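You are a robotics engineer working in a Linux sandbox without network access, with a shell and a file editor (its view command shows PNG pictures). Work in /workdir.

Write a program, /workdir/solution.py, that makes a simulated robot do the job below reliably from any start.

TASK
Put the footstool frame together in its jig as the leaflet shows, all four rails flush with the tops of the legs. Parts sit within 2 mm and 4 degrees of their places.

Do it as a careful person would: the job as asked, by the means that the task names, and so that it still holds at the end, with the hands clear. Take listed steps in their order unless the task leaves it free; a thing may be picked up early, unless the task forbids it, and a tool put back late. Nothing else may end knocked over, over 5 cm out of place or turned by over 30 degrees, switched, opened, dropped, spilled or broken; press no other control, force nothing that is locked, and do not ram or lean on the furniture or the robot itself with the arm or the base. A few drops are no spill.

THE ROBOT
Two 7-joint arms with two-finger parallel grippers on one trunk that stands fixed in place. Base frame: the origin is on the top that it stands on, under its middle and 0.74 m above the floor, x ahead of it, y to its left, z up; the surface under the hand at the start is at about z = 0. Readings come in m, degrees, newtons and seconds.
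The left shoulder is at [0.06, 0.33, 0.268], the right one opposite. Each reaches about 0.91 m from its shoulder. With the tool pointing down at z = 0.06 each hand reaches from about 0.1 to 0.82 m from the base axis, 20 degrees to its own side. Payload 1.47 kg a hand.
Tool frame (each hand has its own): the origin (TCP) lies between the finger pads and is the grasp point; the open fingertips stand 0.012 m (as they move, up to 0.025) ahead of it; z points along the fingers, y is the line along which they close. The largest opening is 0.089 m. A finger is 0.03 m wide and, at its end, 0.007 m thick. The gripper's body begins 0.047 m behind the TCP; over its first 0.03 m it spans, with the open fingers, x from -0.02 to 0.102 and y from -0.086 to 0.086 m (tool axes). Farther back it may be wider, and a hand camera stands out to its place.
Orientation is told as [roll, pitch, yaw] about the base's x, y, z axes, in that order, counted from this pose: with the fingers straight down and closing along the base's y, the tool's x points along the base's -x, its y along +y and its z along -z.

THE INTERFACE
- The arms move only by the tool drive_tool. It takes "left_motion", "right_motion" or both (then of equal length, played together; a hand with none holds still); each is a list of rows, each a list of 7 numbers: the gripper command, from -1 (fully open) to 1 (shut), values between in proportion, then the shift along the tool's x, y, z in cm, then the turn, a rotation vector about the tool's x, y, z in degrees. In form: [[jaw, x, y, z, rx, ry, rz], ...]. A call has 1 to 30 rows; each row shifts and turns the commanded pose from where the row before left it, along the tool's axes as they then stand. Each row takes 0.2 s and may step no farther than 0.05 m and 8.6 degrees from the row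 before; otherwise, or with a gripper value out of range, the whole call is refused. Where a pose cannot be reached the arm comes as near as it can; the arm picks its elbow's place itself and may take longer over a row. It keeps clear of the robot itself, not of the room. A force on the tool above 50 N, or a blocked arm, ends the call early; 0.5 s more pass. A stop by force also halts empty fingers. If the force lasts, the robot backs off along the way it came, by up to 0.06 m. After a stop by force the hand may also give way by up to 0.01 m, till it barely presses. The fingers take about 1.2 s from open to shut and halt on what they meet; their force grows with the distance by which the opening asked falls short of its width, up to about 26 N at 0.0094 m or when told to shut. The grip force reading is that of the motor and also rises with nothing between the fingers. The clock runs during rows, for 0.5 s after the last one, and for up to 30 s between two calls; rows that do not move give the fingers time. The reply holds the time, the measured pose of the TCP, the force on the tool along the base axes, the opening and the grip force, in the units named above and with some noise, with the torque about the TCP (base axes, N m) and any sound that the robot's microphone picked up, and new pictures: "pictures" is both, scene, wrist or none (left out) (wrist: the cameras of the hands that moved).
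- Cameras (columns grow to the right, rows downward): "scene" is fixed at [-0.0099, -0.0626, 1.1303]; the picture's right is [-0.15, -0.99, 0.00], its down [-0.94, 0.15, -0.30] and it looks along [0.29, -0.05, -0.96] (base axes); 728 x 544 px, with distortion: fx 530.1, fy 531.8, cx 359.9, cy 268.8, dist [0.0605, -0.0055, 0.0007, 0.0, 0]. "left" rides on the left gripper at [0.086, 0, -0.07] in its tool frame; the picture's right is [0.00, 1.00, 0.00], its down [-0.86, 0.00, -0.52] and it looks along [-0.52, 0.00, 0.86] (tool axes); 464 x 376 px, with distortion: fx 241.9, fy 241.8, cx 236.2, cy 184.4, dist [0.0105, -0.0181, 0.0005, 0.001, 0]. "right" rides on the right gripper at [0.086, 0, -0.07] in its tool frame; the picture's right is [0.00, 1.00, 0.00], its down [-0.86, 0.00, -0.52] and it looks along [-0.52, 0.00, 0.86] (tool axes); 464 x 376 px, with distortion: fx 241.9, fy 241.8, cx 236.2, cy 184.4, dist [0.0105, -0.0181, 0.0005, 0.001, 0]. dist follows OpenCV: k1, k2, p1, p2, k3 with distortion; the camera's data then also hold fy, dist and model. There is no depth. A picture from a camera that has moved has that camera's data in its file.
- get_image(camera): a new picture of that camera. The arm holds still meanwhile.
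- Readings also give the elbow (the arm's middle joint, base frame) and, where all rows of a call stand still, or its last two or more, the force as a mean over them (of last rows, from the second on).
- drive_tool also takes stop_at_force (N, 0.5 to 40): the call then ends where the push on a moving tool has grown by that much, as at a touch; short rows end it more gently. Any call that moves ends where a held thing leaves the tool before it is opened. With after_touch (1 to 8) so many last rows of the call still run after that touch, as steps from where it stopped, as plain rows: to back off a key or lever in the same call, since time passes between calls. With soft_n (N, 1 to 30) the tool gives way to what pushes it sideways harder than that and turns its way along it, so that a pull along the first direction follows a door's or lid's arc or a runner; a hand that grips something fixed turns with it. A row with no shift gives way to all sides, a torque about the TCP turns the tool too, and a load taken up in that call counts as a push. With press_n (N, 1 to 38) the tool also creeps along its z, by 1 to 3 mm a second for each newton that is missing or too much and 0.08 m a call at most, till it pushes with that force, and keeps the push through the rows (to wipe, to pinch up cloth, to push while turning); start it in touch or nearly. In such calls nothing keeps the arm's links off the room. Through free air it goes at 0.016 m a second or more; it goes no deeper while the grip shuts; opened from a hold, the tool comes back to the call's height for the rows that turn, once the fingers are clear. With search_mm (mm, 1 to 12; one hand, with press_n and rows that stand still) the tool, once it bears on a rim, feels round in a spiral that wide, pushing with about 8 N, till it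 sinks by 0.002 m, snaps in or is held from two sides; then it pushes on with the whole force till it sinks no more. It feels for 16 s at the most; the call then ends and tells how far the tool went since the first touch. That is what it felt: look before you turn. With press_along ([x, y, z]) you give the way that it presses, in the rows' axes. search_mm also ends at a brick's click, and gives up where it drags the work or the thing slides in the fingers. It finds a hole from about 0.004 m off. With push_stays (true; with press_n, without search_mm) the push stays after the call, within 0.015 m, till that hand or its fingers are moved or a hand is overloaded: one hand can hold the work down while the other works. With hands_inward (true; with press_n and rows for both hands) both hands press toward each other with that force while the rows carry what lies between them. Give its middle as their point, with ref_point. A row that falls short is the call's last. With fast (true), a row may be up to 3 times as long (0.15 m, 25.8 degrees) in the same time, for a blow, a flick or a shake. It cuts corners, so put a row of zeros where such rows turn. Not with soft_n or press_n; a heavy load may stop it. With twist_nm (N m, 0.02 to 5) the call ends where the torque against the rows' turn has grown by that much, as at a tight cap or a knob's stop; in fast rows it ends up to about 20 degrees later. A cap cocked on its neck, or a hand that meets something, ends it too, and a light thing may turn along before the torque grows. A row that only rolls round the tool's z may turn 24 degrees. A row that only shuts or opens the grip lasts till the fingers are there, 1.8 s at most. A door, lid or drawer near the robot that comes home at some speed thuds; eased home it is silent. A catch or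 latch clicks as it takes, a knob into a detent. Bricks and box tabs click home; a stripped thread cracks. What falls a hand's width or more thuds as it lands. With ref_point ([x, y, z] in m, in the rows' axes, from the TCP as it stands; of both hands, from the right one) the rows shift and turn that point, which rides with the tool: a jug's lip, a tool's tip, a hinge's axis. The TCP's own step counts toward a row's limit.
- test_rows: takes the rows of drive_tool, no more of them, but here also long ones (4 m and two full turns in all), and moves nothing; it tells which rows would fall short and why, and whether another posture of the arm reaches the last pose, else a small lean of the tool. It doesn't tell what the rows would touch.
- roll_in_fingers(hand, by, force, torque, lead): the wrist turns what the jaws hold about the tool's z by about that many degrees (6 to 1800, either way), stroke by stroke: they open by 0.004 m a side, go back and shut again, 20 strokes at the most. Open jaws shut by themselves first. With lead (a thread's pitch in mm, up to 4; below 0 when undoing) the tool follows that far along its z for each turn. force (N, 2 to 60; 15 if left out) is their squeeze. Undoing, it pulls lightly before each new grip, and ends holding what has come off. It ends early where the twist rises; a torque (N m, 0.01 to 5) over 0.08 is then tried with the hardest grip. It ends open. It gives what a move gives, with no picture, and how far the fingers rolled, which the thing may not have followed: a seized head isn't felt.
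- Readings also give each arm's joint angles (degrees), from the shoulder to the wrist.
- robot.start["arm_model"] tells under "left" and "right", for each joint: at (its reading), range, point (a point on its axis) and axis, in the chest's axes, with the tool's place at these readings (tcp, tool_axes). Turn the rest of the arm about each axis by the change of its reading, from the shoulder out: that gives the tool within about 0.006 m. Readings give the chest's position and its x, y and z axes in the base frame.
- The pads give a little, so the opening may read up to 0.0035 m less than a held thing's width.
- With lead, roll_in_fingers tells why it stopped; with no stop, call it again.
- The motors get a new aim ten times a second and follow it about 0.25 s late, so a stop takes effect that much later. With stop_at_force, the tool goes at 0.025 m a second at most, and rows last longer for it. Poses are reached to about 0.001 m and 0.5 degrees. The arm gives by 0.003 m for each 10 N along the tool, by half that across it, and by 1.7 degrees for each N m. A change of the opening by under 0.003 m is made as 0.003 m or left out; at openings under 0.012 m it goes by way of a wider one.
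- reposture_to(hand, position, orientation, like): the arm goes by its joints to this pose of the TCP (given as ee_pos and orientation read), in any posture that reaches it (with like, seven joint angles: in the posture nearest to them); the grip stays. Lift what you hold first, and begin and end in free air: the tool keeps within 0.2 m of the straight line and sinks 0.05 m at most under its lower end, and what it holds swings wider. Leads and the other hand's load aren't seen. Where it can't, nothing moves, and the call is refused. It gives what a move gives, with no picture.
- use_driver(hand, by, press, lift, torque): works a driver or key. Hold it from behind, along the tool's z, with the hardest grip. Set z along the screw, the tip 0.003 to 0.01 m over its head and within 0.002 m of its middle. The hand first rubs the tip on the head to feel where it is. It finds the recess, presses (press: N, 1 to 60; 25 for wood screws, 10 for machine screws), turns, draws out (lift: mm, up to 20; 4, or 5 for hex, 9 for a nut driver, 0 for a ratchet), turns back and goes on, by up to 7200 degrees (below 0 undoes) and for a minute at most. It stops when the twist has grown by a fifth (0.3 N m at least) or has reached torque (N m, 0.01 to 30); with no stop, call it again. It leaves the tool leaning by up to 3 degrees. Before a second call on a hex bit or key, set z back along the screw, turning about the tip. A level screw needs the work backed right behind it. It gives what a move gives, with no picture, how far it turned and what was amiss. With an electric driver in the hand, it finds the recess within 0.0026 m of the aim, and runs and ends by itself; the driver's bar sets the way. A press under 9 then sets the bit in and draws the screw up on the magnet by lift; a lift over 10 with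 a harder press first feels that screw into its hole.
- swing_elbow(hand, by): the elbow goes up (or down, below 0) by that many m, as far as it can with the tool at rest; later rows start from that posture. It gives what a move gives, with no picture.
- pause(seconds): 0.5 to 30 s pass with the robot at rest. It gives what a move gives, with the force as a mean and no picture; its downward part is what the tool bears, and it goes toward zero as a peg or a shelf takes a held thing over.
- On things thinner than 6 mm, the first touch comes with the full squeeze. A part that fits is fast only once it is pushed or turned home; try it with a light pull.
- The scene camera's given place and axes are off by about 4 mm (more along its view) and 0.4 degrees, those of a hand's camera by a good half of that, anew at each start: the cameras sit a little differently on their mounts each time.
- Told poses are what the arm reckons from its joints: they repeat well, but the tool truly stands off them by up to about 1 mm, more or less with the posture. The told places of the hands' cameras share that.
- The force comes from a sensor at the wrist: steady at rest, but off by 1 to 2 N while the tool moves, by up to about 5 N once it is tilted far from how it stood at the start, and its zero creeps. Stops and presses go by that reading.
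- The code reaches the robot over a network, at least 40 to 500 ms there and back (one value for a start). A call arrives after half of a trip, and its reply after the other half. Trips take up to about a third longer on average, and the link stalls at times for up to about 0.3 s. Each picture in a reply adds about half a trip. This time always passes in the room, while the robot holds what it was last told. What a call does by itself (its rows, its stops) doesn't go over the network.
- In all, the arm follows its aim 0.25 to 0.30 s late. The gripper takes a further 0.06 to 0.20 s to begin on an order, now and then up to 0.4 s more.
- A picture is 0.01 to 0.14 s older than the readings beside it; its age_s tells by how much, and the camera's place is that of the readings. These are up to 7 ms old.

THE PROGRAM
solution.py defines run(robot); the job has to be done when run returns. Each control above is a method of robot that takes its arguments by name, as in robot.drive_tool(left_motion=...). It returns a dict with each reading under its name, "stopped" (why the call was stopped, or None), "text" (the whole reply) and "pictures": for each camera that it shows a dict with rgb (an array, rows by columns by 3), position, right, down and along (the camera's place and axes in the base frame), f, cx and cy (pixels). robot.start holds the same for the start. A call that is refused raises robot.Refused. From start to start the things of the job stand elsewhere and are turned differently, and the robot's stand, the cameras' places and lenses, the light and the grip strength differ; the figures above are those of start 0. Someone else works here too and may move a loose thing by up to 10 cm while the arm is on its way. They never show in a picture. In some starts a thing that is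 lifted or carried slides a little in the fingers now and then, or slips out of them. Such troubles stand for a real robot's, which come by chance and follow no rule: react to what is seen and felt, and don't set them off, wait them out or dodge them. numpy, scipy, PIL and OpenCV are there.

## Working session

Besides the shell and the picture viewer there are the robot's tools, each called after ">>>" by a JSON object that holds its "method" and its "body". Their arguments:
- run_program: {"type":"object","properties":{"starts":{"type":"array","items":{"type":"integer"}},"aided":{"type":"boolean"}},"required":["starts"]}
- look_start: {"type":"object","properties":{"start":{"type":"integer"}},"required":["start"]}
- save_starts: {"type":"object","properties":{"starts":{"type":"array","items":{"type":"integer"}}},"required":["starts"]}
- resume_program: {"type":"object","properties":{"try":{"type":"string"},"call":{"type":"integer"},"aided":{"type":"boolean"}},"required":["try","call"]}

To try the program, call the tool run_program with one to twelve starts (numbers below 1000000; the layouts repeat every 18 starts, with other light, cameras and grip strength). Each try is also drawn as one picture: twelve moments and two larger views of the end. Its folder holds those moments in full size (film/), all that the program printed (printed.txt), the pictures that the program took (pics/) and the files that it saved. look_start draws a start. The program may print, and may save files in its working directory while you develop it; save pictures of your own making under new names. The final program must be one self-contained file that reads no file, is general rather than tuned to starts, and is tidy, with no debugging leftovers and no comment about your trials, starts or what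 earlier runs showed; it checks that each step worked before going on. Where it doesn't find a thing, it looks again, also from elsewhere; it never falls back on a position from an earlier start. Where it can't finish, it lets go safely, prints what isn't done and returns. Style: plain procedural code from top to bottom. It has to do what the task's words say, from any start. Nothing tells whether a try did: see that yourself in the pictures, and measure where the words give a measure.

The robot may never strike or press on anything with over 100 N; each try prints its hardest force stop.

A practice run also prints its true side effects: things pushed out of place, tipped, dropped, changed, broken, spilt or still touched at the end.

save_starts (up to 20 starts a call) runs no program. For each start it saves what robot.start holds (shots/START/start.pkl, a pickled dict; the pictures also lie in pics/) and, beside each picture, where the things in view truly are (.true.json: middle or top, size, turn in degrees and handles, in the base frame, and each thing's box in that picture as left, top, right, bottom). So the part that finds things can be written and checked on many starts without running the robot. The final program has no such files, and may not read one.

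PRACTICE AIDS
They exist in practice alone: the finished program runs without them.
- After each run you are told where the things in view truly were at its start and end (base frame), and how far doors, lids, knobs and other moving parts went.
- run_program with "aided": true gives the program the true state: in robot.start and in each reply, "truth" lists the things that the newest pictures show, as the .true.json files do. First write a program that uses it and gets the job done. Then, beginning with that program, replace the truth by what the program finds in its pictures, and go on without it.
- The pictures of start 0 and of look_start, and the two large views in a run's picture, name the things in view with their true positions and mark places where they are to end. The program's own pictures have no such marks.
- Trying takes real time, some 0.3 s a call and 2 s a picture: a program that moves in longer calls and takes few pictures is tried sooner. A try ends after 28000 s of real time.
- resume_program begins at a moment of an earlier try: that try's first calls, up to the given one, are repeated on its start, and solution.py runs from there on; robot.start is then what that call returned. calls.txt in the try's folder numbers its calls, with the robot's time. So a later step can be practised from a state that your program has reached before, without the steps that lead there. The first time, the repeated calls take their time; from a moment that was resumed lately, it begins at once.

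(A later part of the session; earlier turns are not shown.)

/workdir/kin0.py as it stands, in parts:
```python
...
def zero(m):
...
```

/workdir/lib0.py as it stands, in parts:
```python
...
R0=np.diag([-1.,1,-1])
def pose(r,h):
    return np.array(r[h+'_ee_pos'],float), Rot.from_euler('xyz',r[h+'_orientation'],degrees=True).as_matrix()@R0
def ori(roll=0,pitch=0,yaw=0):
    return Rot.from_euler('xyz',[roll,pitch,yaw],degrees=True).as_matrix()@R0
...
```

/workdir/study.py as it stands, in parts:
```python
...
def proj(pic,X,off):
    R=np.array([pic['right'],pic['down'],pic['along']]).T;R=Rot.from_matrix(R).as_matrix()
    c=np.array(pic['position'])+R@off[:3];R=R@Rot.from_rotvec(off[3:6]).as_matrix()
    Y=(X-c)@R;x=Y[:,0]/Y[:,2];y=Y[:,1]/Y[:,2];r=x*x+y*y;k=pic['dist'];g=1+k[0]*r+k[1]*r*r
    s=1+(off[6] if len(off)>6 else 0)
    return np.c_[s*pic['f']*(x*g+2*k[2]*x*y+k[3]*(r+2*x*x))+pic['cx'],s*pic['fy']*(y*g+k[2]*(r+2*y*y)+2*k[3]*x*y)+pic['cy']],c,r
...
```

View /workdir/tmp/a.png

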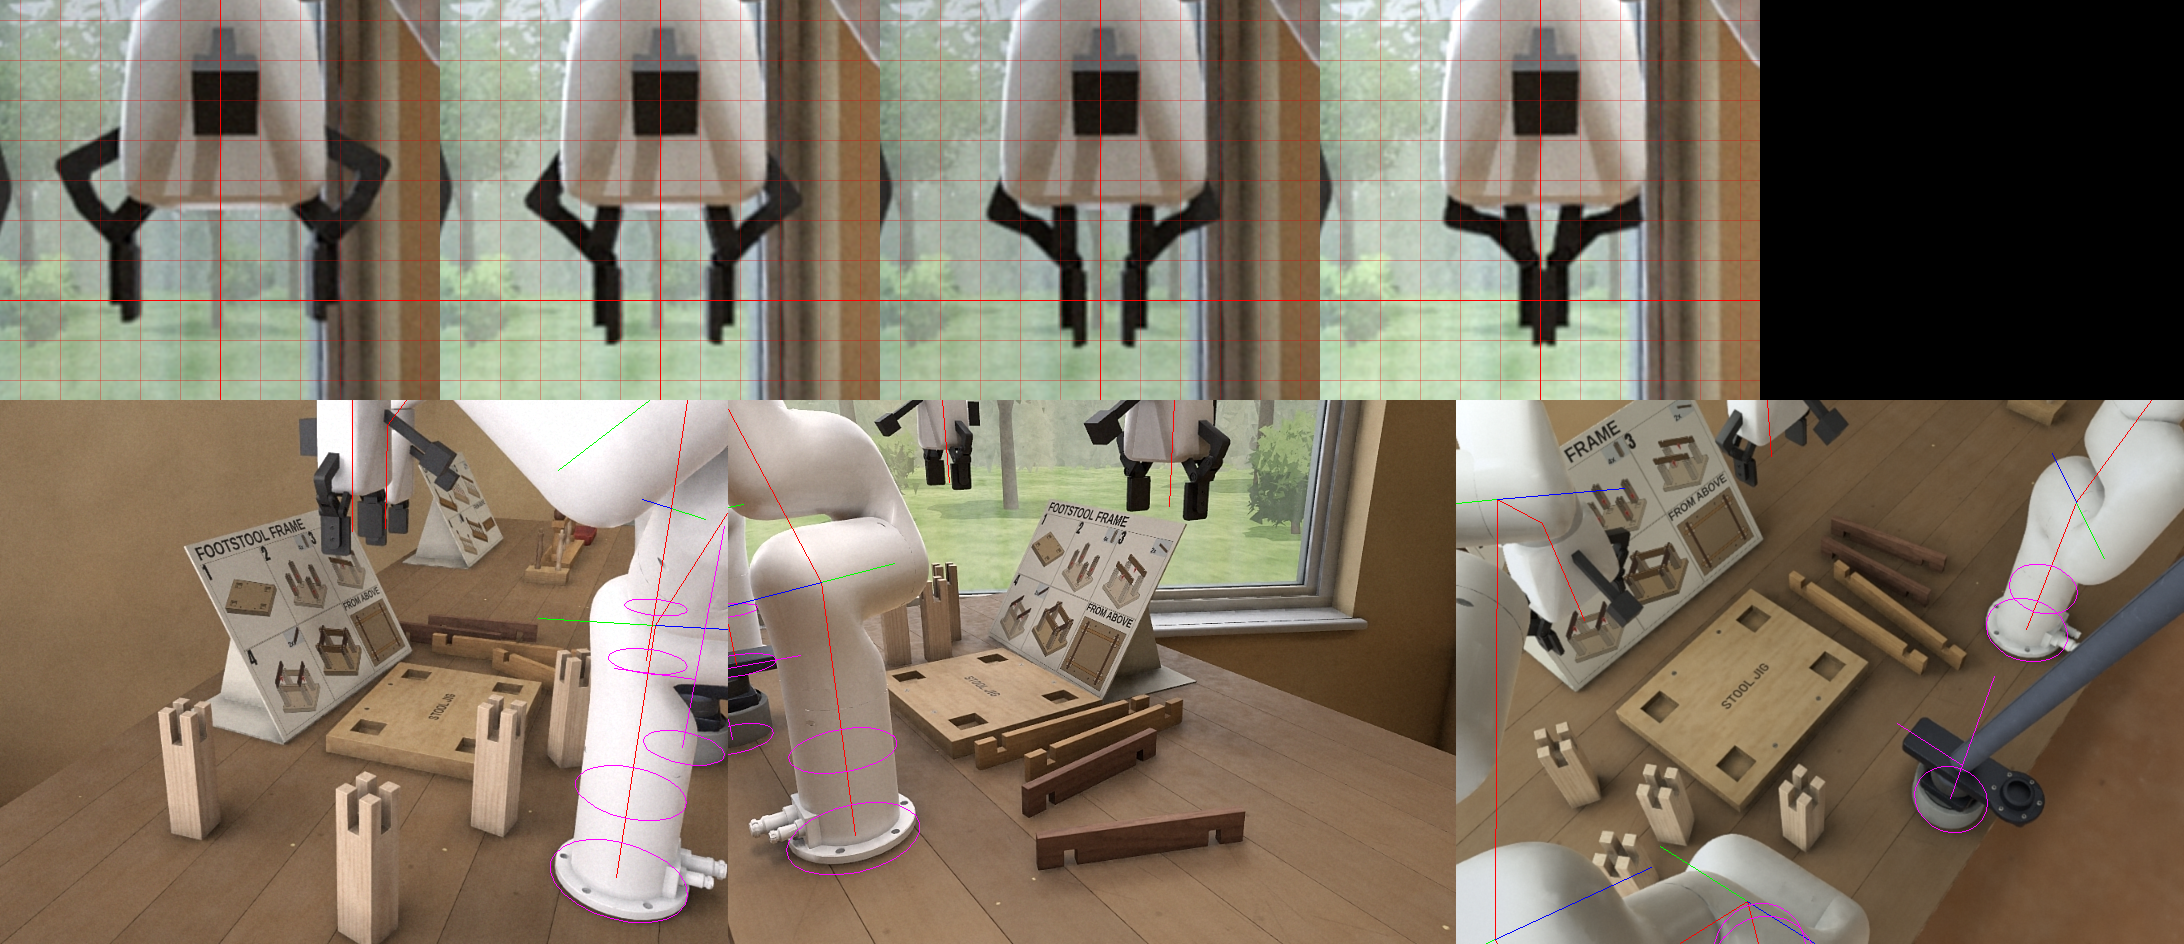

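```bash
cd /workdir; cat > s4.py <<'EOF'
from study import *
ims=[]
for i,z,ext in ((5,-0.74,2.0),(2,-0.74,2.0),(14,0,2.0),(2,0,2.0)):
    s=pickle.load(open(f'shots/{i}/start.pkl','rb'));pic=s['pictures']['scene']
    y,x=np.meshgrid(np.arange(1.6,-1.2,-0.004),np.arange(1.6,-0.8,-0.004))
    X=np.stack([x,y,0*x+z],-1).reshape(-1,3)
    u,c,r=proj(pic,X,np.zeros(6));u[r>1.5]=-9
    u=u.reshape(y.shape+(2,)).astype(np.float32)
    im=cv2.remap(pic['rgb'][...,::-1].copy(),u[...,0],u[...,1],cv2.INTER_LINEAR)
    im[::50]=(0,255,255);im[:,::50]=(0,255,255);im[400]=(0,0,255);im[:,400]=(0,0,255);ims.append(im)
cv2.imwrite('tmp/a.png',np.vstack([np.hstack(ims[:2]),np.hstack(ims[2:])]))
# leaflet corners in start 12 and 13
for i,pts in ((12,[(18,206),(205,1),(297,135),(160,306)]),(16,[(740-728,759-544),(885-728,982-544)])):
    s=pickle.load(open(f'shots/{i}/start.pkl','rb'));pic=s['pictures']['scene']
    t=[t for t in json.load(open(f'shots/{i}/pics/000_scene.true.json'))['things'] if 'leaflet' in t['name']][0]
    for (u,v),z in zip(pts,(0.265,0.265,0,0) if i==12 else (0.265,0)):
        K=np.array([[pic['f'],0,pic['cx']],[0,pic['fy'],pic['cy']],[0,0,1]])
        n=cv2.undistortPoints(np.array([[[u,v]]],float),K,np.array(pic['dist']))[0,0]
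        d=n[0]*pic['right']+n[1]*pic['down']+pic['along'];X=pic['position']+d*(z-pic['position'][2])/d[2]
        print(i,Rot.from_euler('z',t['yaw']+90,degrees=True).inv().apply(X-t['centre'])*1000)
EOF
python3 s4.py
```

```text
12 [ 57.538 211.366 132.   ]
12 [  59.233 -213.9    132.   ]
12 [ -90.677 -211.808 -133.   ]
12 [ -90.816  205.579 -133.   ]
16 [ 55.708 202.165 132.   ]
16 [ -95.048  206.604 -133.   ]
```

View /workdir/tmp/a.png

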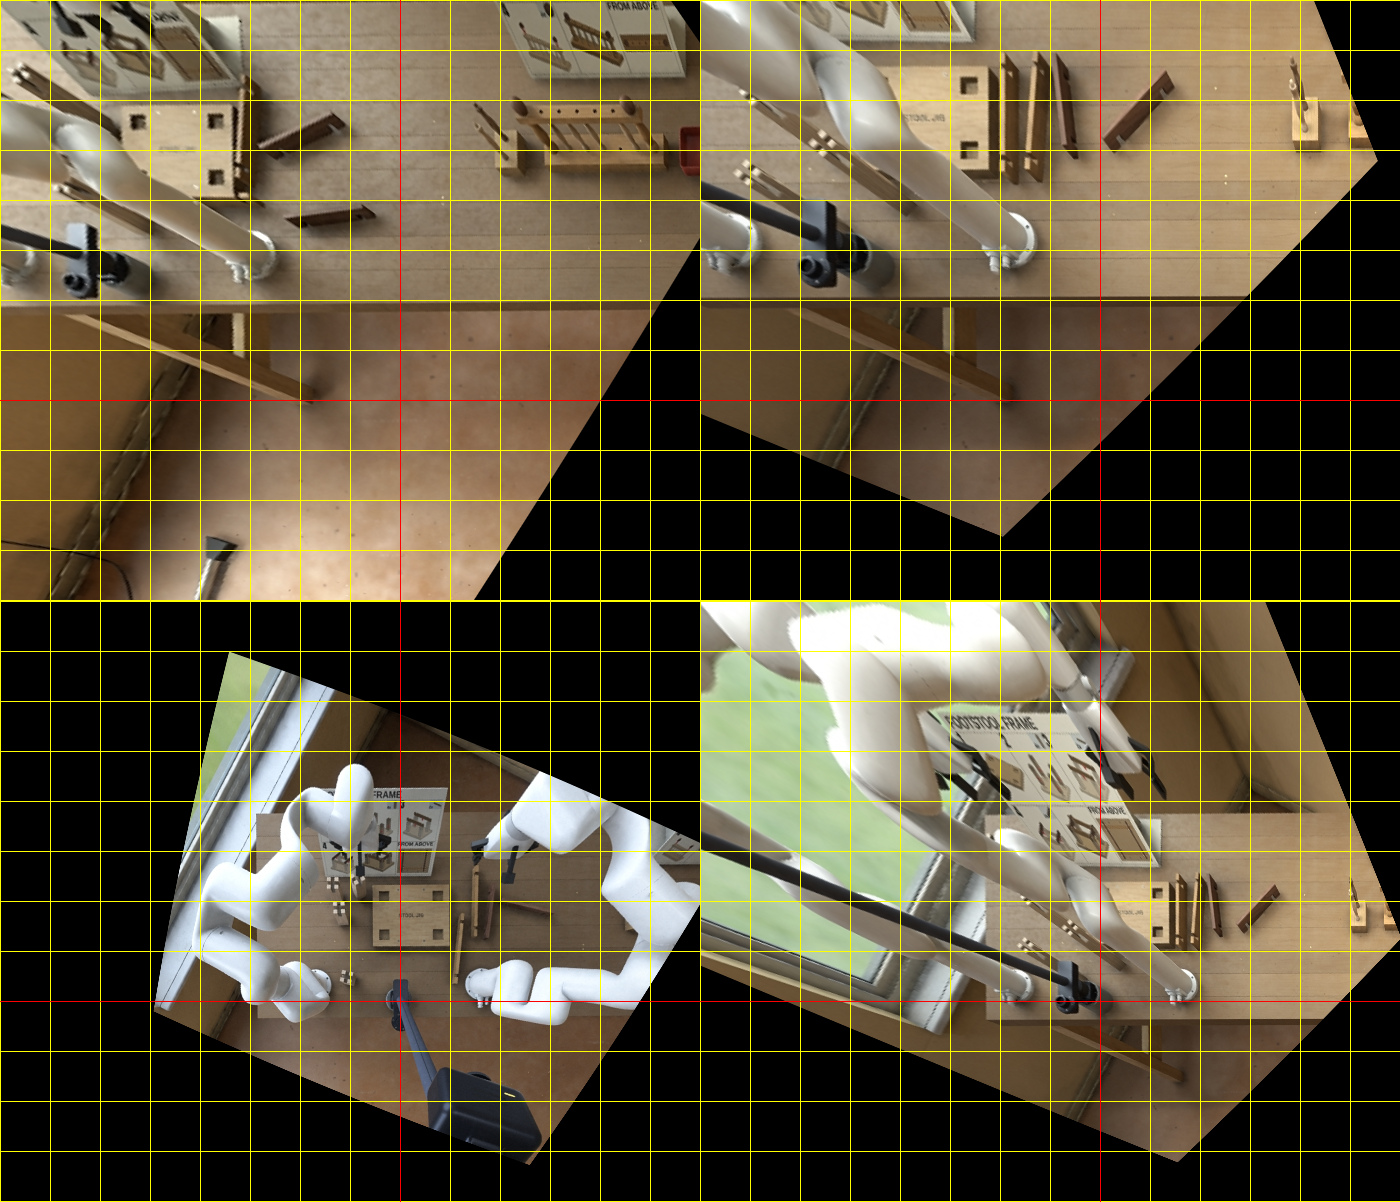

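```bash
cd /workdir; cat > s2.py <<'EOF'
exec(open('lib0.py').read())
np.set_printoptions(precision=2,suppress=True,linewidth=200)
out=pickle.load(open('runs/005_start0/log.pkl','rb'))
for k,(p,e,log) in enumerate(out):
    P=np.array(p,float);R=ori(*e);C=[];M=[];CE=[];ME=[]
    for row,pp,ee,q in log:
        P=P+R@np.array(row[:3])/100;R=R@Rot.from_rotvec(np.radians(row[3:])).as_matrix()
        C.append(P*1000);M.append(np.array(pp)*1000);CE.append(Rot.from_matrix(R@R0).as_euler('xyz',degrees=True));ME.append(ee)
    C=np.array(C);M=np.array(M)
    for j in range(3):
        print('meas',j,' '.join('%.1f'%v for v in M[121:,j]%10))
        print('cmd ',j,' '.join('%.1f'%v for v in C[121:,j]%10))
    for j in range(3):
        print('meas e',j,' '.join('%5.1f'%v for v in np.array(ME)[-12:,j]))
        print('cmd  e',j,' '.join('%5.1f'%v for v in np.array(CE)[-12:,j]))
EOF
python3 s2.py
```

```text
meas 0 2.4 9.4 7.0 4.0 8.6 4.6 5.6 3.6 5.2 3.2 4.1 4.0 0.6 9.4 0.6 3.9 0.0 6.6 0.1 3.2 2.3 3.4 2.1 2.6 3.0 2.9 3.1 3.2 3.3 2.4 2.3 2.6 2.7 2.7 2.5 2.9 2.7 2.9 2.8 2.9 3.0 2.3 3.0 2.7
cmd  0 2.3 9.2 6.9 3.7 8.4 4.7 5.5 3.8 5.0 3.1 4.2 4.0 0.1 9.4 1.0 3.7 0.4 6.6 0.1 2.8 2.8 2.8 2.8 2.8 2.8 2.8 2.8 2.8 2.8 2.8 2.8 2.8 2.8 2.8 2.8 2.8 2.8 2.8 2.8 2.8 2.8 2.8 2.8 2.8
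meas 1 3.9 8.2 7.4 2.4 9.1 2.8 4.2 8.0 7.2 1.9 0.6 8.6 8.0 9.6 9.3 5.0 9.2 1.9 3.5 0.3 0.2 9.9 0.2 1.0 0.3 0.4 0.5 9.9 0.1 0.3 0.5 9.9 9.9 9.8 9.8 9.8 0.1 0.2 0.2 0.4 0.6 9.9 0.3 0.3
cmd  1 3.6 8.5 7.4 3.0 9.5 2.7 4.7 8.5 7.3 2.5 0.6 8.4 8.6 10.0 9.0 5.1 9.3 1.9 3.5 0.6 0.6 0.6 0.6 0.6 0.6 0.6 0.6 0.6 0.6 0.6 0.6 0.6 0.6 0.6 0.6 0.6 0.6 0.6 0.6 0.6 0.6 0.6 0.6 0.6
meas 2 4.5 0.5 0.6 4.9 2.6 2.3 7.2 5.8 0.4 9.4 3.2 4.8 0.1 2.2 3.1 2.3 8.6 3.6 4.2 8.4 5.2 2.1 8.7 6.5 3.2 9.6 6.6 3.4 0.3 7.2 3.8 1.0 1.2 1.2 1.2 1.2 1.0 0.9 0.9 1.8 1.6 1.3 1.1 1.3
cmd  2 4.6 0.5 0.0 5.0 2.7 2.3 7.0 5.5 0.6 9.1 2.7 4.6 0.3 2.0 3.1 1.9 9.0 3.4 3.9 8.4 5.3 2.2 9.1 6.0 2.9 9.8 6.7 3.6 0.5 7.4 4.3 1.2 1.2 1.2 1.2 1.2 1.2 1.2 1.2 1.2 1.2 1.2 1.2 1.2
meas e 0   0.4  -0.2   0.6   1.4   1.5   1.5   1.0   0.5   1.1   0.0  -0.9  -1.6
cmd  e 0   0.2   0.0   0.6   1.4   1.5   1.7   0.8   0.7   0.9   0.0  -0.8  -1.6
meas e 1  -0.6  -1.0  -0.1   0.4   0.9   1.4   1.5   1.5   1.9   1.0   2.2   3.0
cmd  e 1  -0.6  -1.0  -0.1   0.1   1.1   1.3   1.3   1.3   1.8   1.0   2.0   2.9
meas e 2  91.0  90.5  90.7  89.8  89.9  88.9  88.4  87.9  87.5  86.9  88.0  87.1
cmd  e 2  90.8  90.5  90.7  89.9  89.9  88.9  88.4  87.9  87.4  87.0  87.9  87.0
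meas 0 4.3 7.2 6.6 7.9 2.2 7.8 9.7 3.7 3.0 5.4 0.0 7.5 9.4 7.6 1.4 0.1 7.0 9.9 6.9 9.8 9.8 9.8 0.0 0.0 9.9 9.7 0.0 0.3 9.9 9.7 9.7 9.9 9.9 9.1 0.1 9.2 9.4 9.9 9.1 9.0 9.1 9.0 0.0 8.9
cmd  0 4.4 7.1 7.0 7.6 2.5 7.4 9.4 3.9 3.1 5.0 9.8 7.6 9.7 7.1 1.5 0.2 7.0 0.1 7.0 9.6 9.6 9.6 9.6 9.6 9.6 9.6 9.6 9.6 9.6 9.6 9.6 9.6 9.6 9.6 9.6 9.6 9.6 9.6 9.6 9.6 9.6 9.6 9.6 9.6
meas 1 8.6 6.4 1.8 1.5 2.5 3.7 1.8 1.6 3.9 4.7 4.9 5.4 2.7 1.1 9.4 5.9 3.4 1.8 5.8 7.0 7.3 7.1 6.9 6.9 6.8 6.8 6.9 6.5 6.7 6.9 7.0 6.5 6.3 6.9 6.8 7.0 7.0 6.9 6.6 6.5 6.7 6.8 6.8 6.9
cmd  1 8.3 6.5 1.3 1.6 2.5 3.5 1.9 1.7 3.2 4.8 4.7 5.2 2.9 0.9 9.2 5.8 3.1 1.8 5.8 6.8 6.8 6.8 6.8 6.8 6.8 6.8 6.8 6.8 6.8 6.8 6.8 6.8 6.8 6.8 6.8 6.8 6.8 6.8 6.8 6.8 6.8 6.8 6.8 6.8
meas 2 6.4 8.5 1.3 6.9 5.3 0.4 6.0 0.6 6.2 8.2 1.6 2.2 3.4 2.5 2.6 5.2 0.2 7.0 1.0 8.9 5.5 2.3 0.1 6.6 3.5 0.0 7.0 4.2 0.7 8.2 4.8 1.8 2.1 1.8 1.8 1.7 1.6 1.9 1.7 2.0 2.2 1.8 1.9 1.8
cmd  2 6.1 8.8 1.1 6.8 5.7 0.5 6.2 0.5 5.9 8.5 2.2 1.7 3.8 2.5 2.0 5.5 0.1 6.8 1.0 9.0 5.9 2.8 9.7 6.6 3.5 0.4 7.3 4.2 1.1 8.0 4.9 1.8 1.8 1.8 1.8 1.8 1.8 1.8 1.8 1.8 1.8 1.8 1.8 1.8
meas e 0  -0.9  -0.2   0.0   0.3  -0.4  -1.3  -2.3  -2.8  -3.9  -4.2  -3.9  -4.1
cmd  e 0  -0.9  -0.0   0.0   0.4  -0.4  -1.4  -2.1  -3.0  -3.7  -4.1  -3.9  -4.0
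meas e 1  -0.7  -0.9  -0.2  -0.7  -0.5  -0.9  -0.3   0.6   0.0   0.4   1.4   0.7
cmd  e 1  -0.8  -1.0  -0.0  -0.5  -0.5  -0.8  -0.2   0.6   0.1   0.6   1.4   0.8
meas e 2 142.9 142.9 142.4 141.6 141.6 142.4 141.8 141.3 142.1 142.6 142.6 142.6
cmd  e 2 142.6 142.7 142.2 141.4 141.8 142.4 142.0 141.5 142.2 142.9 142.7 142.7
```

```bash
cd /workdir; cat > s2.py <<'EOF'
exec(open('lib0.py').read())
np.set_printoptions(precision=2,suppress=True,linewidth=200)
L=pickle.load(open('runs/004_start0/log.pkl','rb'))
L=L[::2]+[('s',h,s['pictures'][h],s) for s in [pickle.load(open(f'shots/{i}/start.pkl','rb')) for i in range(5)] for h in ('left','right')]
for t,h,pic,r in L:
    p,R=pose(r,h);C=np.array([pic['right'],pic['down'],pic['along']]).T
    print(t,h,R.T@(pic['position']-p)*1000,Rot.from_matrix(R.T@C).as_euler('zyx',degrees=True))
EOF
python3 s2.py
```

```text
jig left [ 84.7   0.3 -70.1] [ 90.04 -31.17   0.02]
jig left [ 85.4   -0.82 -69.8 ] [ 89.99 -31.18   0.07]
jig left [ 86.6   -0.25 -70.2 ] [ 90.02 -31.15   0.07]
jig left [ 86.21   0.82 -70.3 ] [ 90.04 -31.08  -0.  ]
pocket left [ 85.56  -0.69 -70.  ] [ 89.97 -31.18   0.11]
pocket left [ 85.6   -0.74 -70.2 ] [ 90.04 -31.11   0.01]
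other right [ 84.15  -0.89 -71.  ] [ 89.97 -31.12   0.05]
other right [ 84.34  -0.83 -70.92] [ 90.   -31.21   0.04]
other right [ 84.2   -0.83 -70.92] [ 90.   -31.21   0.04]
other right [ 84.27  -0.83 -70.99] [ 90.   -31.21   0.04]
s left [ 85.3  -0.3 -70.1] [ 90.   -31.16  -0.01]
s right [ 84.4    0.52 -71.4 ] [ 90.03 -31.17  -0.01]
s left [ 85.5   -0.85 -70.2 ] [ 89.99 -31.08  -0.05]
s right [ 85.08  -0.9  -71.65] [ 89.95 -31.07  -0.07]
s left [ 85.9    0.55 -70.  ] [ 89.99 -31.2   -0.1 ]
s right [ 85.98   0.78 -71.15] [ 90.01 -31.23  -0.11]
s left [ 85.98   0.55 -70.25] [ 90.09 -31.15   0.07]
s right [ 86.3   0.7 -71.3] [ 90.03 -31.12   0.01]
s left [ 86.1  -0.2 -70.4] [ 90.08 -31.06   0.03]
s right [ 85.8  -0.4 -70.7] [ 90.05 -31.08   0.  ]
```

```bash
mkdir -p /workdir/src; cd /workdir; cat > src/1_base.py <<'EOF'
"""Assemble the footstool frame: legs into the jig, then the long rails, then the short rails.

Lengths are in metres, poses are 4x4 matrices in the base frame. Everything is found with the
hand cameras by fitting the edges of box models to the pictures.
"""
import itertools

import cv2
import numpy as np
from scipy.spatial.transform import Rotation

HANDS = ("left", "right")
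X, Y, Z = np.eye(3)

LEG_WIDTH, LEG_HEIGHT, SLOT = 0.040, 0.150, 0.0131
RAIL_THICK, RAIL_HEIGHT = 0.012, 0.036
RAIL_LENGTH = {"long": 0.274, "short": 0.214}
NOTCH_AT = {"long": 0.105, "short": 0.075}
JIG_TOP, POCKET_FLOOR, POCKET = 0.025, 0.011, 0.0412
FRAME_TOP = POCKET_FLOOR + LEG_HEIGHT
COUNT = {"leg": 4, "long": 2, "short": 2}


# ---------------------------------------------------------------- poses and shapes

def shift(x=0.0, y=0.0, z=0.0):
    pose = np.eye(4)
    pose[:3, 3] = x, y, z
    return pose


def turn(axis, degrees):
    pose = np.eye(4)
    pose[:3, :3] = Rotation.from_rotvec(np.asarray(axis) * degrees, degrees=True).as_matrix()
    return pose


def inv(pose):
    return np.linalg.inv(pose)


def moved(pose, points):
    """The points in the parent frame of a pose, or of each pose of a stack."""
    return points @ np.swapaxes(pose[..., :3, :3], -1, -2) + pose[..., None, :3, 3]


def raised(pose, by):
    return shift(z=by) @ pose


def heading(pose):
    return np.degrees(np.arctan2(pose[1, 0], pose[0, 0]))


def rotation_between(a, b):
    """Rotation vector in degrees from pose a to pose b, in the axes of a."""
    return Rotation.from_matrix(a[:3, :3].T @ b[:3, :3]).as_rotvec(degrees=True)


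def apart(a, b):
    """Distance and angle in degrees between two poses."""
    return np.linalg.norm(a[:3, 3] - b[:3, 3]), np.linalg.norm(rotation_between(a, b))


def between(a, b, step, degrees):
    """Evenly spaced poses after a, up to and including b."""
    distance, angle = apart(a, b)
    count = max(1, int(np.ceil(max(distance / step, angle / degrees) - 1e-6)))
    share = np.arange(1, count + 1)[:, None] / count
    poses = np.tile(np.eye(4), (count, 1, 1))
    poses[:, :3, :3] = a[:3, :3] @ Rotation.from_rotvec(share * rotation_between(a, b), degrees=True).as_matrix()
    poses[:, :3, 3] = a[:3, 3] + share * (b[:3, 3] - a[:3, 3])
    return poses


DOWN = turn(Y, 180)


def box(xs, ys, zs):
    return np.sort(np.array([xs, ys, zs], float).T, axis=0)


def inside(boxes, points):
    points = points[..., None, :]
    return ((points > boxes[:, 0]) & (points < boxes[:, 1])).all(-1).any(-1)


def skin(boxes, spacing):
    """Points on the surface of a union of boxes."""
    points = []
    for low, high in boxes:
        axes = [np.linspace(a, b, int(np.ceil((b - a) / spacing)) + 1) for a, b in zip(low, high)]
        points.append(np.stack(np.meshgrid(*axes), -1).reshape(-1, 3))
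    points = np.vstack(points)
    return points[~inside(boxes + [[[1e-5], [-1e-5]]], points)]


def make_shape(boxes, spacing):
    """A union of boxes with sample points along its edges."""
    boxes = np.array(boxes)
    cuts = [np.unique(boxes[:, :, k].round(6)) for k in range(3)]
    points, tangents, outwards, edges = [], [], [], []
    for k in range(3):
        u, v = (k + 1) % 3, (k + 2) % 3
        corners = np.array([a * np.eye(3)[u] + b * np.eye(3)[v] for a in (-1, 1) for b in (-1, 1)])
        for (start, end), a, b in itertools.product(zip(cuts[k], cuts[k][1:]), cuts[u], cuts[v]):
            middle = np.zeros(3)
            middle[[k, u, v]] = (start + end) / 2, a, b
            filled = inside(boxes, middle + 1e-4 * corners)
            if filled.sum() in (1, 3):
                count = max(4, int((end - start) / spacing))
                for along in np.linspace(start + 0.002, end - 0.002, count):
                    middle[k] = along
                    points.append(middle.copy())
                    tangents.append(np.eye(3)[k])
                    outwards.append(-corners[filled].sum(0))
                    edges.append((k, a, b))
    bounds = np.array([boxes[:, 0].min(0), boxes[:, 1].max(0)])
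    return {"boxes": boxes, "bounds": bounds, "points": np.array(points), "tangents": np.array(tangents),
            "outwards": np.array(outwards), "edge": np.unique(edges, axis=0, return_inverse=True)[1].ravel()}


def leg_shape():
    side, top = LEG_WIDTH / 2, LEG_HEIGHT / 2
    prongs = [box((a * SLOT / 2, a * side), (b * SLOT / 2, b * side), (-top, top)) for a in (-1, 1) for b in (-1, 1)]
    return make_shape([box((-side, side), (-side, side), (-top, top - RAIL_HEIGHT))] + prongs, 0.005)


def rail_shape(kind):
    """A rail as it sits in the frame: long ones with the notches up, short ones with them down."""
    end, notch, top = RAIL_LENGTH[kind] / 2, NOTCH_AT[kind], RAIL_HEIGHT / 2
    thick = (-RAIL_THICK / 2, RAIL_THICK / 2)
    spine = box((-end, end), thick, (0, -top if kind == "long" else top))
    spans = [(-end, -notch - SLOT / 2), (SLOT / 2 - notch, notch - SLOT / 2), (notch + SLOT / 2, end)]
    return make_shape([spine] + [box(span, thick, (-top, top)) for span in spans], 0.005)


def jig_shape():
    def strips(end, pocket):
        return [(-end, -pocket - POCKET / 2), (POCKET / 2 - pocket, pocket - POCKET / 2), (pocket + POCKET / 2, end)]
    xs, ys = (-0.12, 0.12), (-0.15, 0.15)
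    boxes = [box(xs, ys, (0, POCKET_FLOOR))]
    boxes += [box(strip, ys, (0, JIG_TOP)) for strip in strips(0.12, NOTCH_AT["short"])]
    boxes += [box(xs, strip, (0, JIG_TOP)) for strip in strips(0.15, NOTCH_AT["long"])]
    return make_shape(boxes, 0.005)


SHAPES = {"leg": leg_shape(), "long": rail_shape("long"), "short": rail_shape("short"), "jig": jig_shape(),
          "leaflet": make_shape([box((0, 0.003), (-0.21, 0.21), (0, 0.305))], 0.01)}
LEAFLET_LEAN = 30
LEAFLET_FOOT = box((0, 0.19), (-0.21, 0.21), (0, 0.004))


def fingertip(opening):
    """How far the fingertips stand ahead of the TCP."""
    return np.sqrt(0.055 ** 2 - (opening / 2 - 0.0095) ** 2) - 0.030


def finger_boxes(opening):
    tip, pad = fingertip(opening), opening / 2
    sections = [(0.015, 0.0, 0.007, 0.0, 0.009), (0.015, 0.0, 0.013, 0.009, 0.045),
                (0.019, -0.001, 0.022, 0.045, 0.058), (0.019, -0.006, 0.046, 0.058, 0.095)]
    return np.array([box((-half, half), (side * (pad + near), side * (pad + far)), (tip - low, tip - high))
                     for side in (-1, 1) for half, near, far, low, high in sections])


PALM = np.array([box((-0.030, 0.030), (-0.052, 0.052), (-0.080, -0.047)),
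                 box((-0.055, 0.045), (-0.055, 0.055), (-0.150, -0.080)),
                 box((0.040, 0.104), (-0.015, 0.015), (-0.125, -0.052))])
EOF
cat > src/2_arm.py <<'EOF'


# ---------------------------------------------------------------- kinematics

def arm_model(start, hand):
    """Joint axes and tool pose of an arm with all joints at zero."""
    model, chest = start["arm_model"][hand], shift(*start["chest position"])
    back, points, axes = np.eye(4), [], []
    for angle, point, axis in zip(model["at"], np.array(model["point"]), np.array(model["axis"])):
        axis = axis / np.linalg.norm(axis)
        points.append(moved(chest @ back, point[None])[0])
        axes.append(back[:3, :3] @ axis)
        back = back @ shift(*point) @ turn(axis, -angle) @ shift(*-point)
    tool = shift(*model["tcp"])
    tool[:3, :3] = Rotation.from_matrix(np.transpose(model["tool_axes"])).as_matrix()
    return {"points": np.array(points), "axes": np.array(axes), "tool": chest @ back @ tool,
            "limits": np.radians(model["range"]) + np.radians([5, -5])}


def forward(arm, joints):
    """Tool poses, joint points and joint axes for a stack of joint vectors."""
    link = np.tile(np.eye(4), (len(joints), 1, 1))
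    points, axes = [], []
    for angle, point, axis in zip(joints.T[:, :, None, None], arm["points"], arm["axes"]):
        points.append(link[:, :3, :3] @ point + link[:, :3, 3])
        axes.append(link[:, :3, :3] @ axis)
        cross = np.cross(np.eye(3), axis)
        step = np.zeros_like(link)
        step[:, :3, :3] = np.eye(3) + np.sin(angle) * cross + (1 - np.cos(angle)) * (cross @ cross)
        step[:, :3, 3] = point - step[:, :3, :3] @ point
        step[:, 3, 3] = 1
        link = link @ step
    return link @ arm["tool"], np.stack(points, 1), np.stack(axes, 1)


def postures(arm, poses, seeds=None):
    """Elbow-up joint angles for a stack of tool poses, and which of the poses they reach."""
    poses = np.array(poses)
    if seeds is None:
        wrist = poses[:, :3, 3] - 0.2 * poses[:, :3, 2] - arm["points"][0]
        seeds = np.tile([0.0, -0.2, 0.0, 2.1, 0.0, 1.2, 0.0], (len(poses), 1))
        seeds[:, 0] = np.arctan2(wrist[:, 1], wrist[:, 0]) * np.sign(arm["axes"][0, 2])
        seeds[:, 6] = 0.0
        tool, _, axes = forward(arm, seeds)
        twist = Rotation.from_matrix(poses[:, :3, :3] @ np.swapaxes(tool[:, :3, :3], 1, 2)).as_rotvec()
        seeds[:, 6] = (twist * axes[:, 6]).sum(1)
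    joints = np.array(seeds, float)
    ease = np.array([1, 1, 0.05, 1, 1, 1, 1])
    for _ in range(40):
        tool, points, axes = forward(arm, joints)
        twist = Rotation.from_matrix(poses[:, :3, :3] @ np.swapaxes(tool[:, :3, :3], 1, 2)).as_rotvec()
        error = np.hstack([poses[:, :3, 3] - tool[:, :3, 3], 0.3 * twist])
        reached = np.abs(error).max(1) < 3e-4
        if reached.all():
            break
        slopes = np.concatenate([np.cross(axes, tool[:, None, :3, 3] - points), 0.3 * axes], 2) * ease[:, None]
        step = ease * (slopes @ np.linalg.solve(np.swapaxes(slopes, 1, 2) @ slopes + 1e-4 * np.eye(6),
                                                error[..., None]))[..., 0]
        step /= np.maximum(1, np.abs(step).max(1, keepdims=True) / 0.3)
        joints = np.clip(joints + step, *arm["limits"].T)
    return joints, reached


def arm_balls(arm, joints):
    """Centres of the balls that cover an arm from its foot to its hand, for a stack of joint vectors."""
    tool, points, axes = forward(arm, joints)
    shoulder, upper, elbow, wrist, flange = (points[:, k] for k in (0, 2, 3, 5, 6))
    tip, ahead, beside, camera = (tool[:, :3, k] for k in (3, 2, 1, 0))
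    sticks = [(shoulder * [1, 1, 0.1], shoulder, 6), (shoulder - 0.07 * axes[:, 1], shoulder + 0.07 * axes[:, 1], 4),
              (shoulder, upper, 6), (elbow - 0.06 * axes[:, 3], elbow + 0.06 * axes[:, 3], 3),
              (elbow, wrist - 0.1 * axes[:, 4] * np.sign(arm["axes"][4, 2]), 6),
              (wrist - 0.05 * axes[:, 5], wrist + 0.05 * axes[:, 5], 3), (flange - 0.09 * ahead, flange, 3),
              (tip - 0.09 * ahead - 0.03 * beside, tip - 0.09 * ahead + 0.03 * beside, 2),
              (tip - 0.09 * ahead + 0.06 * camera, tip - 0.025 * ahead, 2)]
    return np.concatenate([np.linspace(a, b, count, axis=1) for a, b, count in sticks], 1)


BALL = 0.052
BASE_BALLS, LINK_BALLS = slice(0, 10), slice(10, -4)


# ---------------------------------------------------------------- clearance

def distance_to_box(points, bounds):
    over = np.maximum(bounds[0] - points, points - bounds[1])
    return np.linalg.norm(np.maximum(over, 0), axis=-1) + np.minimum(over.max(-1), 0)


def obstacles(job, skip=()):
    """Pose and bounds of everything on the table except the parts to skip."""
    found = [(np.eye(4), box((-0.12, 0.09), (-0.04, 0.04), (0.06, 0.12))),
             (np.eye(4), box((-0.05, 0.05), (-0.05, 0.05), (0.0, 0.07))),
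             (shift(z=0.1) @ turn(Y, -10), box((-0.08, 0.025), (-0.04, 0.04), (0.0, 0.9)))]
    found += [(shift(*arm["points"][0, :2]), box((-0.1, 0.06), (-0.06, 0.06), (0, 0.012)))
              for arm in job["arms"].values()]
    if job["jig"] is None:
        return found + [(np.eye(4), box((0.2, 1.0), (-1.0, 1.0), (0.0, 0.22)))]
    found.append((job["jig"], SHAPES["jig"]["bounds"]))
    if job["leaflet"] is None:
        found.append((job["jig"], box((0.22, 0.5), (-0.4, 0.4), (0.0, 0.27))))
    else:
        found.append((job["leaflet"], SHAPES["leaflet"]["bounds"]))
        found.append((job["leaflet"] @ turn(Y, -LEAFLET_LEAN), LEAFLET_FOOT))
    return found + [(part["pose"], SHAPES[part["kind"]]["bounds"]) for part in job["parts"]
                    if part["state"] != "held" and not any(part is other for other in skip)]


def hand_points(opening):
    fingers = finger_boxes(opening)
    return np.vstack([skin(fingers[[0, 1, 4, 5]], 0.008), skin(fingers[[2, 3, 6, 7]], 0.014), skin(PALM, 0.025)])


def load_points(kind, grip):
    return moved(grip, skin(SHAPES[kind]["bounds"][None], 0.012))


def room_for_points(job, hand, poses, points, skip=(), floor=True):
    """For each tool pose, the least distance from points riding on the tool to the things around."""
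    cloud = moved(np.array(poses), points)
    room = cloud[..., 2].min(1) + (0.004 if floor else 1.0)
    centre, radius = cloud.mean(1), np.linalg.norm(points - points.mean(0), axis=1).max()
    for pose, bounds in obstacles(job, skip):
        near = distance_to_box(moved(inv(pose), centre), bounds) < radius + 0.05
        if near.any():
            room[near] = np.minimum(room[near], distance_to_box(moved(inv(pose), cloud[near]), bounds).min(1))
    other = other_hand(hand)
    for ball in arm_balls(job["arms"][other], joints_of(job, other)[None])[0]:
        near = np.linalg.norm(centre - ball, axis=1) < radius + 0.15
        if near.any():
            room[near] = np.minimum(room[near], np.linalg.norm(cloud[near] - ball, axis=2).min(1) - BALL)
    return room


def room_for_arm(job, hand, joints, points):
    """For each joint vector, the least room around the links, and between the tool's points and the arm's base."""
    arm, other = job["arms"][hand], other_hand(hand)
    balls = arm_balls(arm, joints)
    links = balls[:, LINK_BALLS]
    room = links[..., 2].min(1) - BALL
    for pose, bounds in obstacles(job):
        room = np.minimum(room, distance_to_box(moved(inv(pose), links), bounds).min(1) - BALL)
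    others = arm_balls(job["arms"][other], joints_of(job, other)[None])[0]
    room = np.minimum(room, np.linalg.norm(links[:, :, None] - others, axis=3).min((1, 2)) - 2 * BALL - 0.01)
    cloud = moved(forward(arm, joints)[0], points[::3])
    own = np.linalg.norm(cloud[:, :, None] - balls[:, None, BASE_BALLS], axis=3).min((1, 2)) - BALL
    return np.minimum(room, own)


def riders(job, hand):
    """Points of the hand as it is now, and of what it holds."""
    points = hand_points(max(opening_of(job, hand), 0.01))
    load = job["load"][hand]
    return points if load is None else np.vstack([points, load_points(load["kind"], load["grip"])])


def polyline(poses, step=0.015, degrees=6):
    return np.concatenate([[poses[0]]] + [between(a, b, step, degrees) for a, b in zip(poses, poses[1:])])


def plan_route(job, hand, goal):
    """Waypoints to the goal: up as little as needed, across, and down. None if there is no clear way."""
    arm, start, points = job["arms"][hand], job["aim"][hand], riders(job, hand)
    skip = [job["load"][hand]]
    end_room = room_for_points(job, hand, [start, goal], points, skip)
    low = max(start[2, 3], goal[2, 3])
    for level in low + np.array([0.0, 0.03, 0.06, 0.1, 0.14, 0.19, 0.25, 0.32]):
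        ends = [raised(start, level - start[2, 3]), raised(goal, level - goal[2, 3])]
        joints, reached = postures(arm, ends)
        if not reached.all():
            continue
        count = int(np.abs(joints[1] - joints[0]).max() / 0.35) + 2
        swing = list(forward(arm, np.linspace(joints[0], joints[1], count))[0][1:-1])
        straight = np.array(swing).reshape(-1, 4, 4).copy()
        straight[:, :3, 3] = np.linspace(ends[0][:3, 3], ends[1][:3, 3], count)[1:-1]
        for middle in (list(straight), swing):
            across = [ends[0]] + middle + [ends[1]]
            path = polyline([start] + across + [goal])
            from_ends = np.linalg.norm(path[:, None, :2, 3] - [start[:2, 3], goal[:2, 3]], axis=2)
            wanted = np.minimum(0.02, (np.minimum(end_room, 0.02) * 0.6 - 0.001 + 0.3 * from_ends).min(1))
            if (room_for_points(job, hand, path, points, skip) < wanted).any():
                continue
            sparse = path[::2]
            along, reached = postures(arm, sparse)
            if reached.all() and np.abs(np.diff(along, axis=0)).max(initial=0) < 0.8 \
                    and room_for_arm(job, hand, along, points).min() > 0.004:
                return across + [goal]
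    return None


# ---------------------------------------------------------------- moving

def other_hand(hand):
    return HANDS[hand == "left"]


def tool_of(job, hand):
    pose = shift(*job["reading"][hand + "_ee_pos"])
    pose[:3, :3] = Rotation.from_euler("xyz", job["reading"][hand + "_orientation"], degrees=True).as_matrix()
    return pose @ DOWN


def joints_of(job, hand):
    return np.radians(job["reading"][hand + "_joint angles"])


def opening_of(job, hand):
    return job["reading"][hand + "_gripper_width"]


def force_of(job, hand):
    return np.array(job["reading"][hand + "_wrist_force"])


def rows_through(start, poses, jaw):
    rows = []
    for a, b in zip([start] + list(poses), poses):
        rows.append([float(value) for value in (jaw, *100 * (inv(a) @ b)[:3, 3], *rotation_between(a, b))])
    return rows


def take_reading(job, hand, reply, aim):
    """Keep a reply and the commanded pose; returns whether the hand arrived there."""
    job["reading"] = reply
    distance, angle = apart(tool_of(job, hand), aim)
    arrived = not reply["stopped"] and distance < 0.004 and angle < 1.5
    job["aim"][hand] = aim if arrived else tool_of(job, hand)
    return arrived


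def drive(job, hand, waypoints, step=0.04, degrees=7.0, **options):
    """Move the tool through the waypoints; returns whether it arrived."""
    poses = [job["aim"][hand]]
    for waypoint in waypoints:
        if waypoint is waypoints[-1] or max(np.divide(apart(poses[-1], waypoint), (1e-4, 0.05))) > 1:
            poses += list(between(poses[-1], waypoint, step, degrees))
    for first in range(1, len(poses), 30):
        chunk = poses[first:first + 30]
        rows = rows_through(job["aim"][hand], chunk, job["jaw"][hand])
        reply = job["robot"].drive_tool(**{hand + "_motion": rows}, **options)
        if not take_reading(job, hand, reply, chunk[-1]):
            return False
    return True


def in_reach(job, hand, waypoints):
    """Ask the robot whether it can follow the waypoints from where it stands."""
    poses = polyline([job["aim"][hand]] + list(waypoints), 0.5, 90)[1:]
    rows = rows_through(job["aim"][hand], poses, job["jaw"][hand])
    try:
        return all("short" not in job["robot"].test_rows(**{hand + "_motion": rows[:30]})["text"] for _ in [0])
    except job["robot"].Refused:
        return False


def set_jaw(job, hand, opening):
    """Open the fingers to a width; an opening of zero grips."""
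    job["jaw"][hand] = float(np.clip(1 - 2 * opening / 0.0888, -1, 1))
    job["reading"] = job["robot"].drive_tool(**{hand + "_motion": [[job["jaw"][hand], 0, 0, 0, 0, 0, 0]]})


def reposture(job, hand, goal):
    """Go by the joints to the elbow-up posture for a pose; both ends must be high in free air."""
    joints, reached = postures(job["arms"][hand], [goal])
    if not reached[0]:
        return False
    orientation = Rotation.from_matrix((goal @ DOWN)[:3, :3]).as_euler("xyz", degrees=True)
    try:
        reply = job["robot"].reposture_to(hand=hand, position=goal[:3, 3].tolist(), orientation=orientation.tolist(),
                                          like=np.degrees(joints[0]).tolist())
    except job["robot"].Refused:
        return False
    return take_reading(job, hand, reply, goal)


def travel(job, hand, goal):
    """Go to a pose clear of everything known; returns whether the hand arrived."""
    route = plan_route(job, hand, goal)
    if route is None or not in_reach(job, hand, route):
        return False
    return drive(job, hand, route, step=0.04 if job["load"][hand] is None else 0.03)


def pose_by_base(job, hand, swing, radius, height, twist=0.0, lean=0.0):
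    """A tool pose told from the arm's own base; swing is toward the other arm, twist 0 has the camera outermost."""
    base = job["arms"][hand]["points"][0]
    inward = -np.sign(base[1])
    return (shift(*base[:2]) @ turn(Z, inward * swing) @ shift(radius, 0, height) @ turn(Z, 180 + inward * twist)
            @ turn(Y, lean) @ DOWN)
EOF
cat > src/t_survey.py <<'EOF'
import pickle
SURVEY=[(-40,0.30,0.42,0,15),(0,0.36,0.42,0,15),(35,0.36,0.42,0,15),(72,0.30,0.42,0,15),(55,0.34,0.40,115,5),(-5,0.36,0.40,-100,5),(25,0.30,0.40,100,5)]
def run(robot):
    job={'robot':robot,'reading':robot.start,'arms':{h:arm_model(robot.start,h) for h in HANDS},'jig':None,'leaflet':None,'parts':[],'load':{h:None for h in HANDS},'jaw':{h:-1.0 for h in HANDS}}
    job['aim']={h:tool_of(job,h) for h in HANDS}
    log=[]
    for h in HANDS:
        drive(job,h,[raised(job['aim'][h],0.42-job['aim'][h][2,3])])
    for h in HANDS:
        print(h,'park',reposture(job,h,pose_by_base(job,h,-30,0.27,0.42)),job['reading'][h+'_joint angles'])
    for h in HANDS:
        for s in SURVEY:
            g=pose_by_base(job,h,*s);ok=travel(job,h,g)
            print(h,s,ok,job['reading']['t'],job['reading'][h+'_joint angles'],np.degrees(postures(job['arms'][h],[g])[0][0]).round(0))
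            log.append((h,robot.get_image(camera=h)['pictures'][h],tool_of(job,h),opening_of(job,h)))
        travel(job,h,pose_by_base(job,h,-30,0.27,0.42))
    pickle.dump(log,open('log.pkl','wb'))
EOF
cat src/1_base.py src/2_arm.py src/t_survey.py > solution.py
cat > t1.py <<'EOF'
exec(open('solution.py').read())
import time
s=pickle.load(open('shots/0/start.pkl','rb'))
job={'reading':s,'arms':{h:arm_model(s,h) for h in HANDS},'jig':None,'leaflet':None,'parts':[],'load':{h:None for h in HANDS}}
job['aim']={h:tool_of(job,h) for h in HANDS}
for h in HANDS:
    print(forward(job['arms'][h],joints_of(job,h)[None])[0][0].round(4)-job['aim'][h].round(4))
    P=[pose_by_base(job,h,*x) for x in SURVEY]
    q,ok=postures(job['arms'][h],P);print(np.degrees(q).round(0),ok)
    for a,b in zip(P,P[1:]):
        job['aim'][h]=a;t=time.time();r=plan_route(job,h,b);print(None if r is None else (len(r),r[1][2,3]),time.time()-t)
print({k:len(v['points']) for k,v in SHAPES.items()},len(hand_points(0.05)))
EOF
python3 t1.py
```

```text
[[ 0.     -0.0004  0.0006 -0.0003]
 [-0.0004  0.     -0.0015 -0.0003]
 [-0.0006 -0.0015  0.      0.0003]
 [ 0.      0.      0.      0.    ]]
[[ -40.  -44.    0.  126.   -0.   83.    0.]
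 [   0.  -33.    0.  120.   -0.   78.    0.]
 [  35.  -33.    0.  120.   -0.   78.    0.]
 [  72.  -44.    0.  126.   -0.   83.    0.]
 [  52.  -23.   -0.  111.    4.   95. -118.]
 [  -2.  -20.    0.  109.   -5.   93.  103.]
 [  21.  -31.   -0.  117.    5.   95. -104.]] [ True  True  True  True  True  True  True]
(4, np.float64(0.42)) 0.02124166488647461
(4, np.float64(0.42)) 0.019974708557128906
(4, np.float64(0.42)) 0.02113795280456543
(8, np.float64(0.42)) 0.021739482879638672
(14, np.float64(0.40000000000000013)) 0.028681516647338867
(13, np.float64(0.40000000000000013)) 0.022999286651611328
[[ 0.      0.0008 -0.0004 -0.0001]
 [ 0.0008  0.     -0.0014 -0.0002]
 [ 0.0004 -0.0014  0.     -0.0004]
 [ 0.      0.      0.      0.    ]]
[[ -40.  -44.   -0.  126.    0.   83.   -0.]
 [  -0.  -33.   -0.  120.    0.   78.   -0.]
 [  35.  -33.   -0.  120.    0.   78.   -0.]
 [  72.  -44.   -0.  126.    0.   83.   -0.]
 [  52.  -23.   -0.  111.    4.   95. -118.]
 [  -2.  -20.    0.  109.   -5.   93.  103.]
 [  21.  -31.   -0.  117.    5.   95. -104.]] [ True  True  True  True  True  True  True]
(4, np.float64(0.42)) 0.010927915573120117
(4, np.float64(0.42)) 0.01103973388671875
(4, np.float64(0.42)) 0.011600255966186523
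(8, np.float64(0.42)) 0.012680530548095703
(14, np.float64(0.40000000000000013)) 0.016895055770874023
(13, np.float64(0.40000000000000013)) 0.01509404182434082
{'leg': 360, 'long': 340, 'short': 292, 'jig': 760, 'leaflet': 304} 594
```

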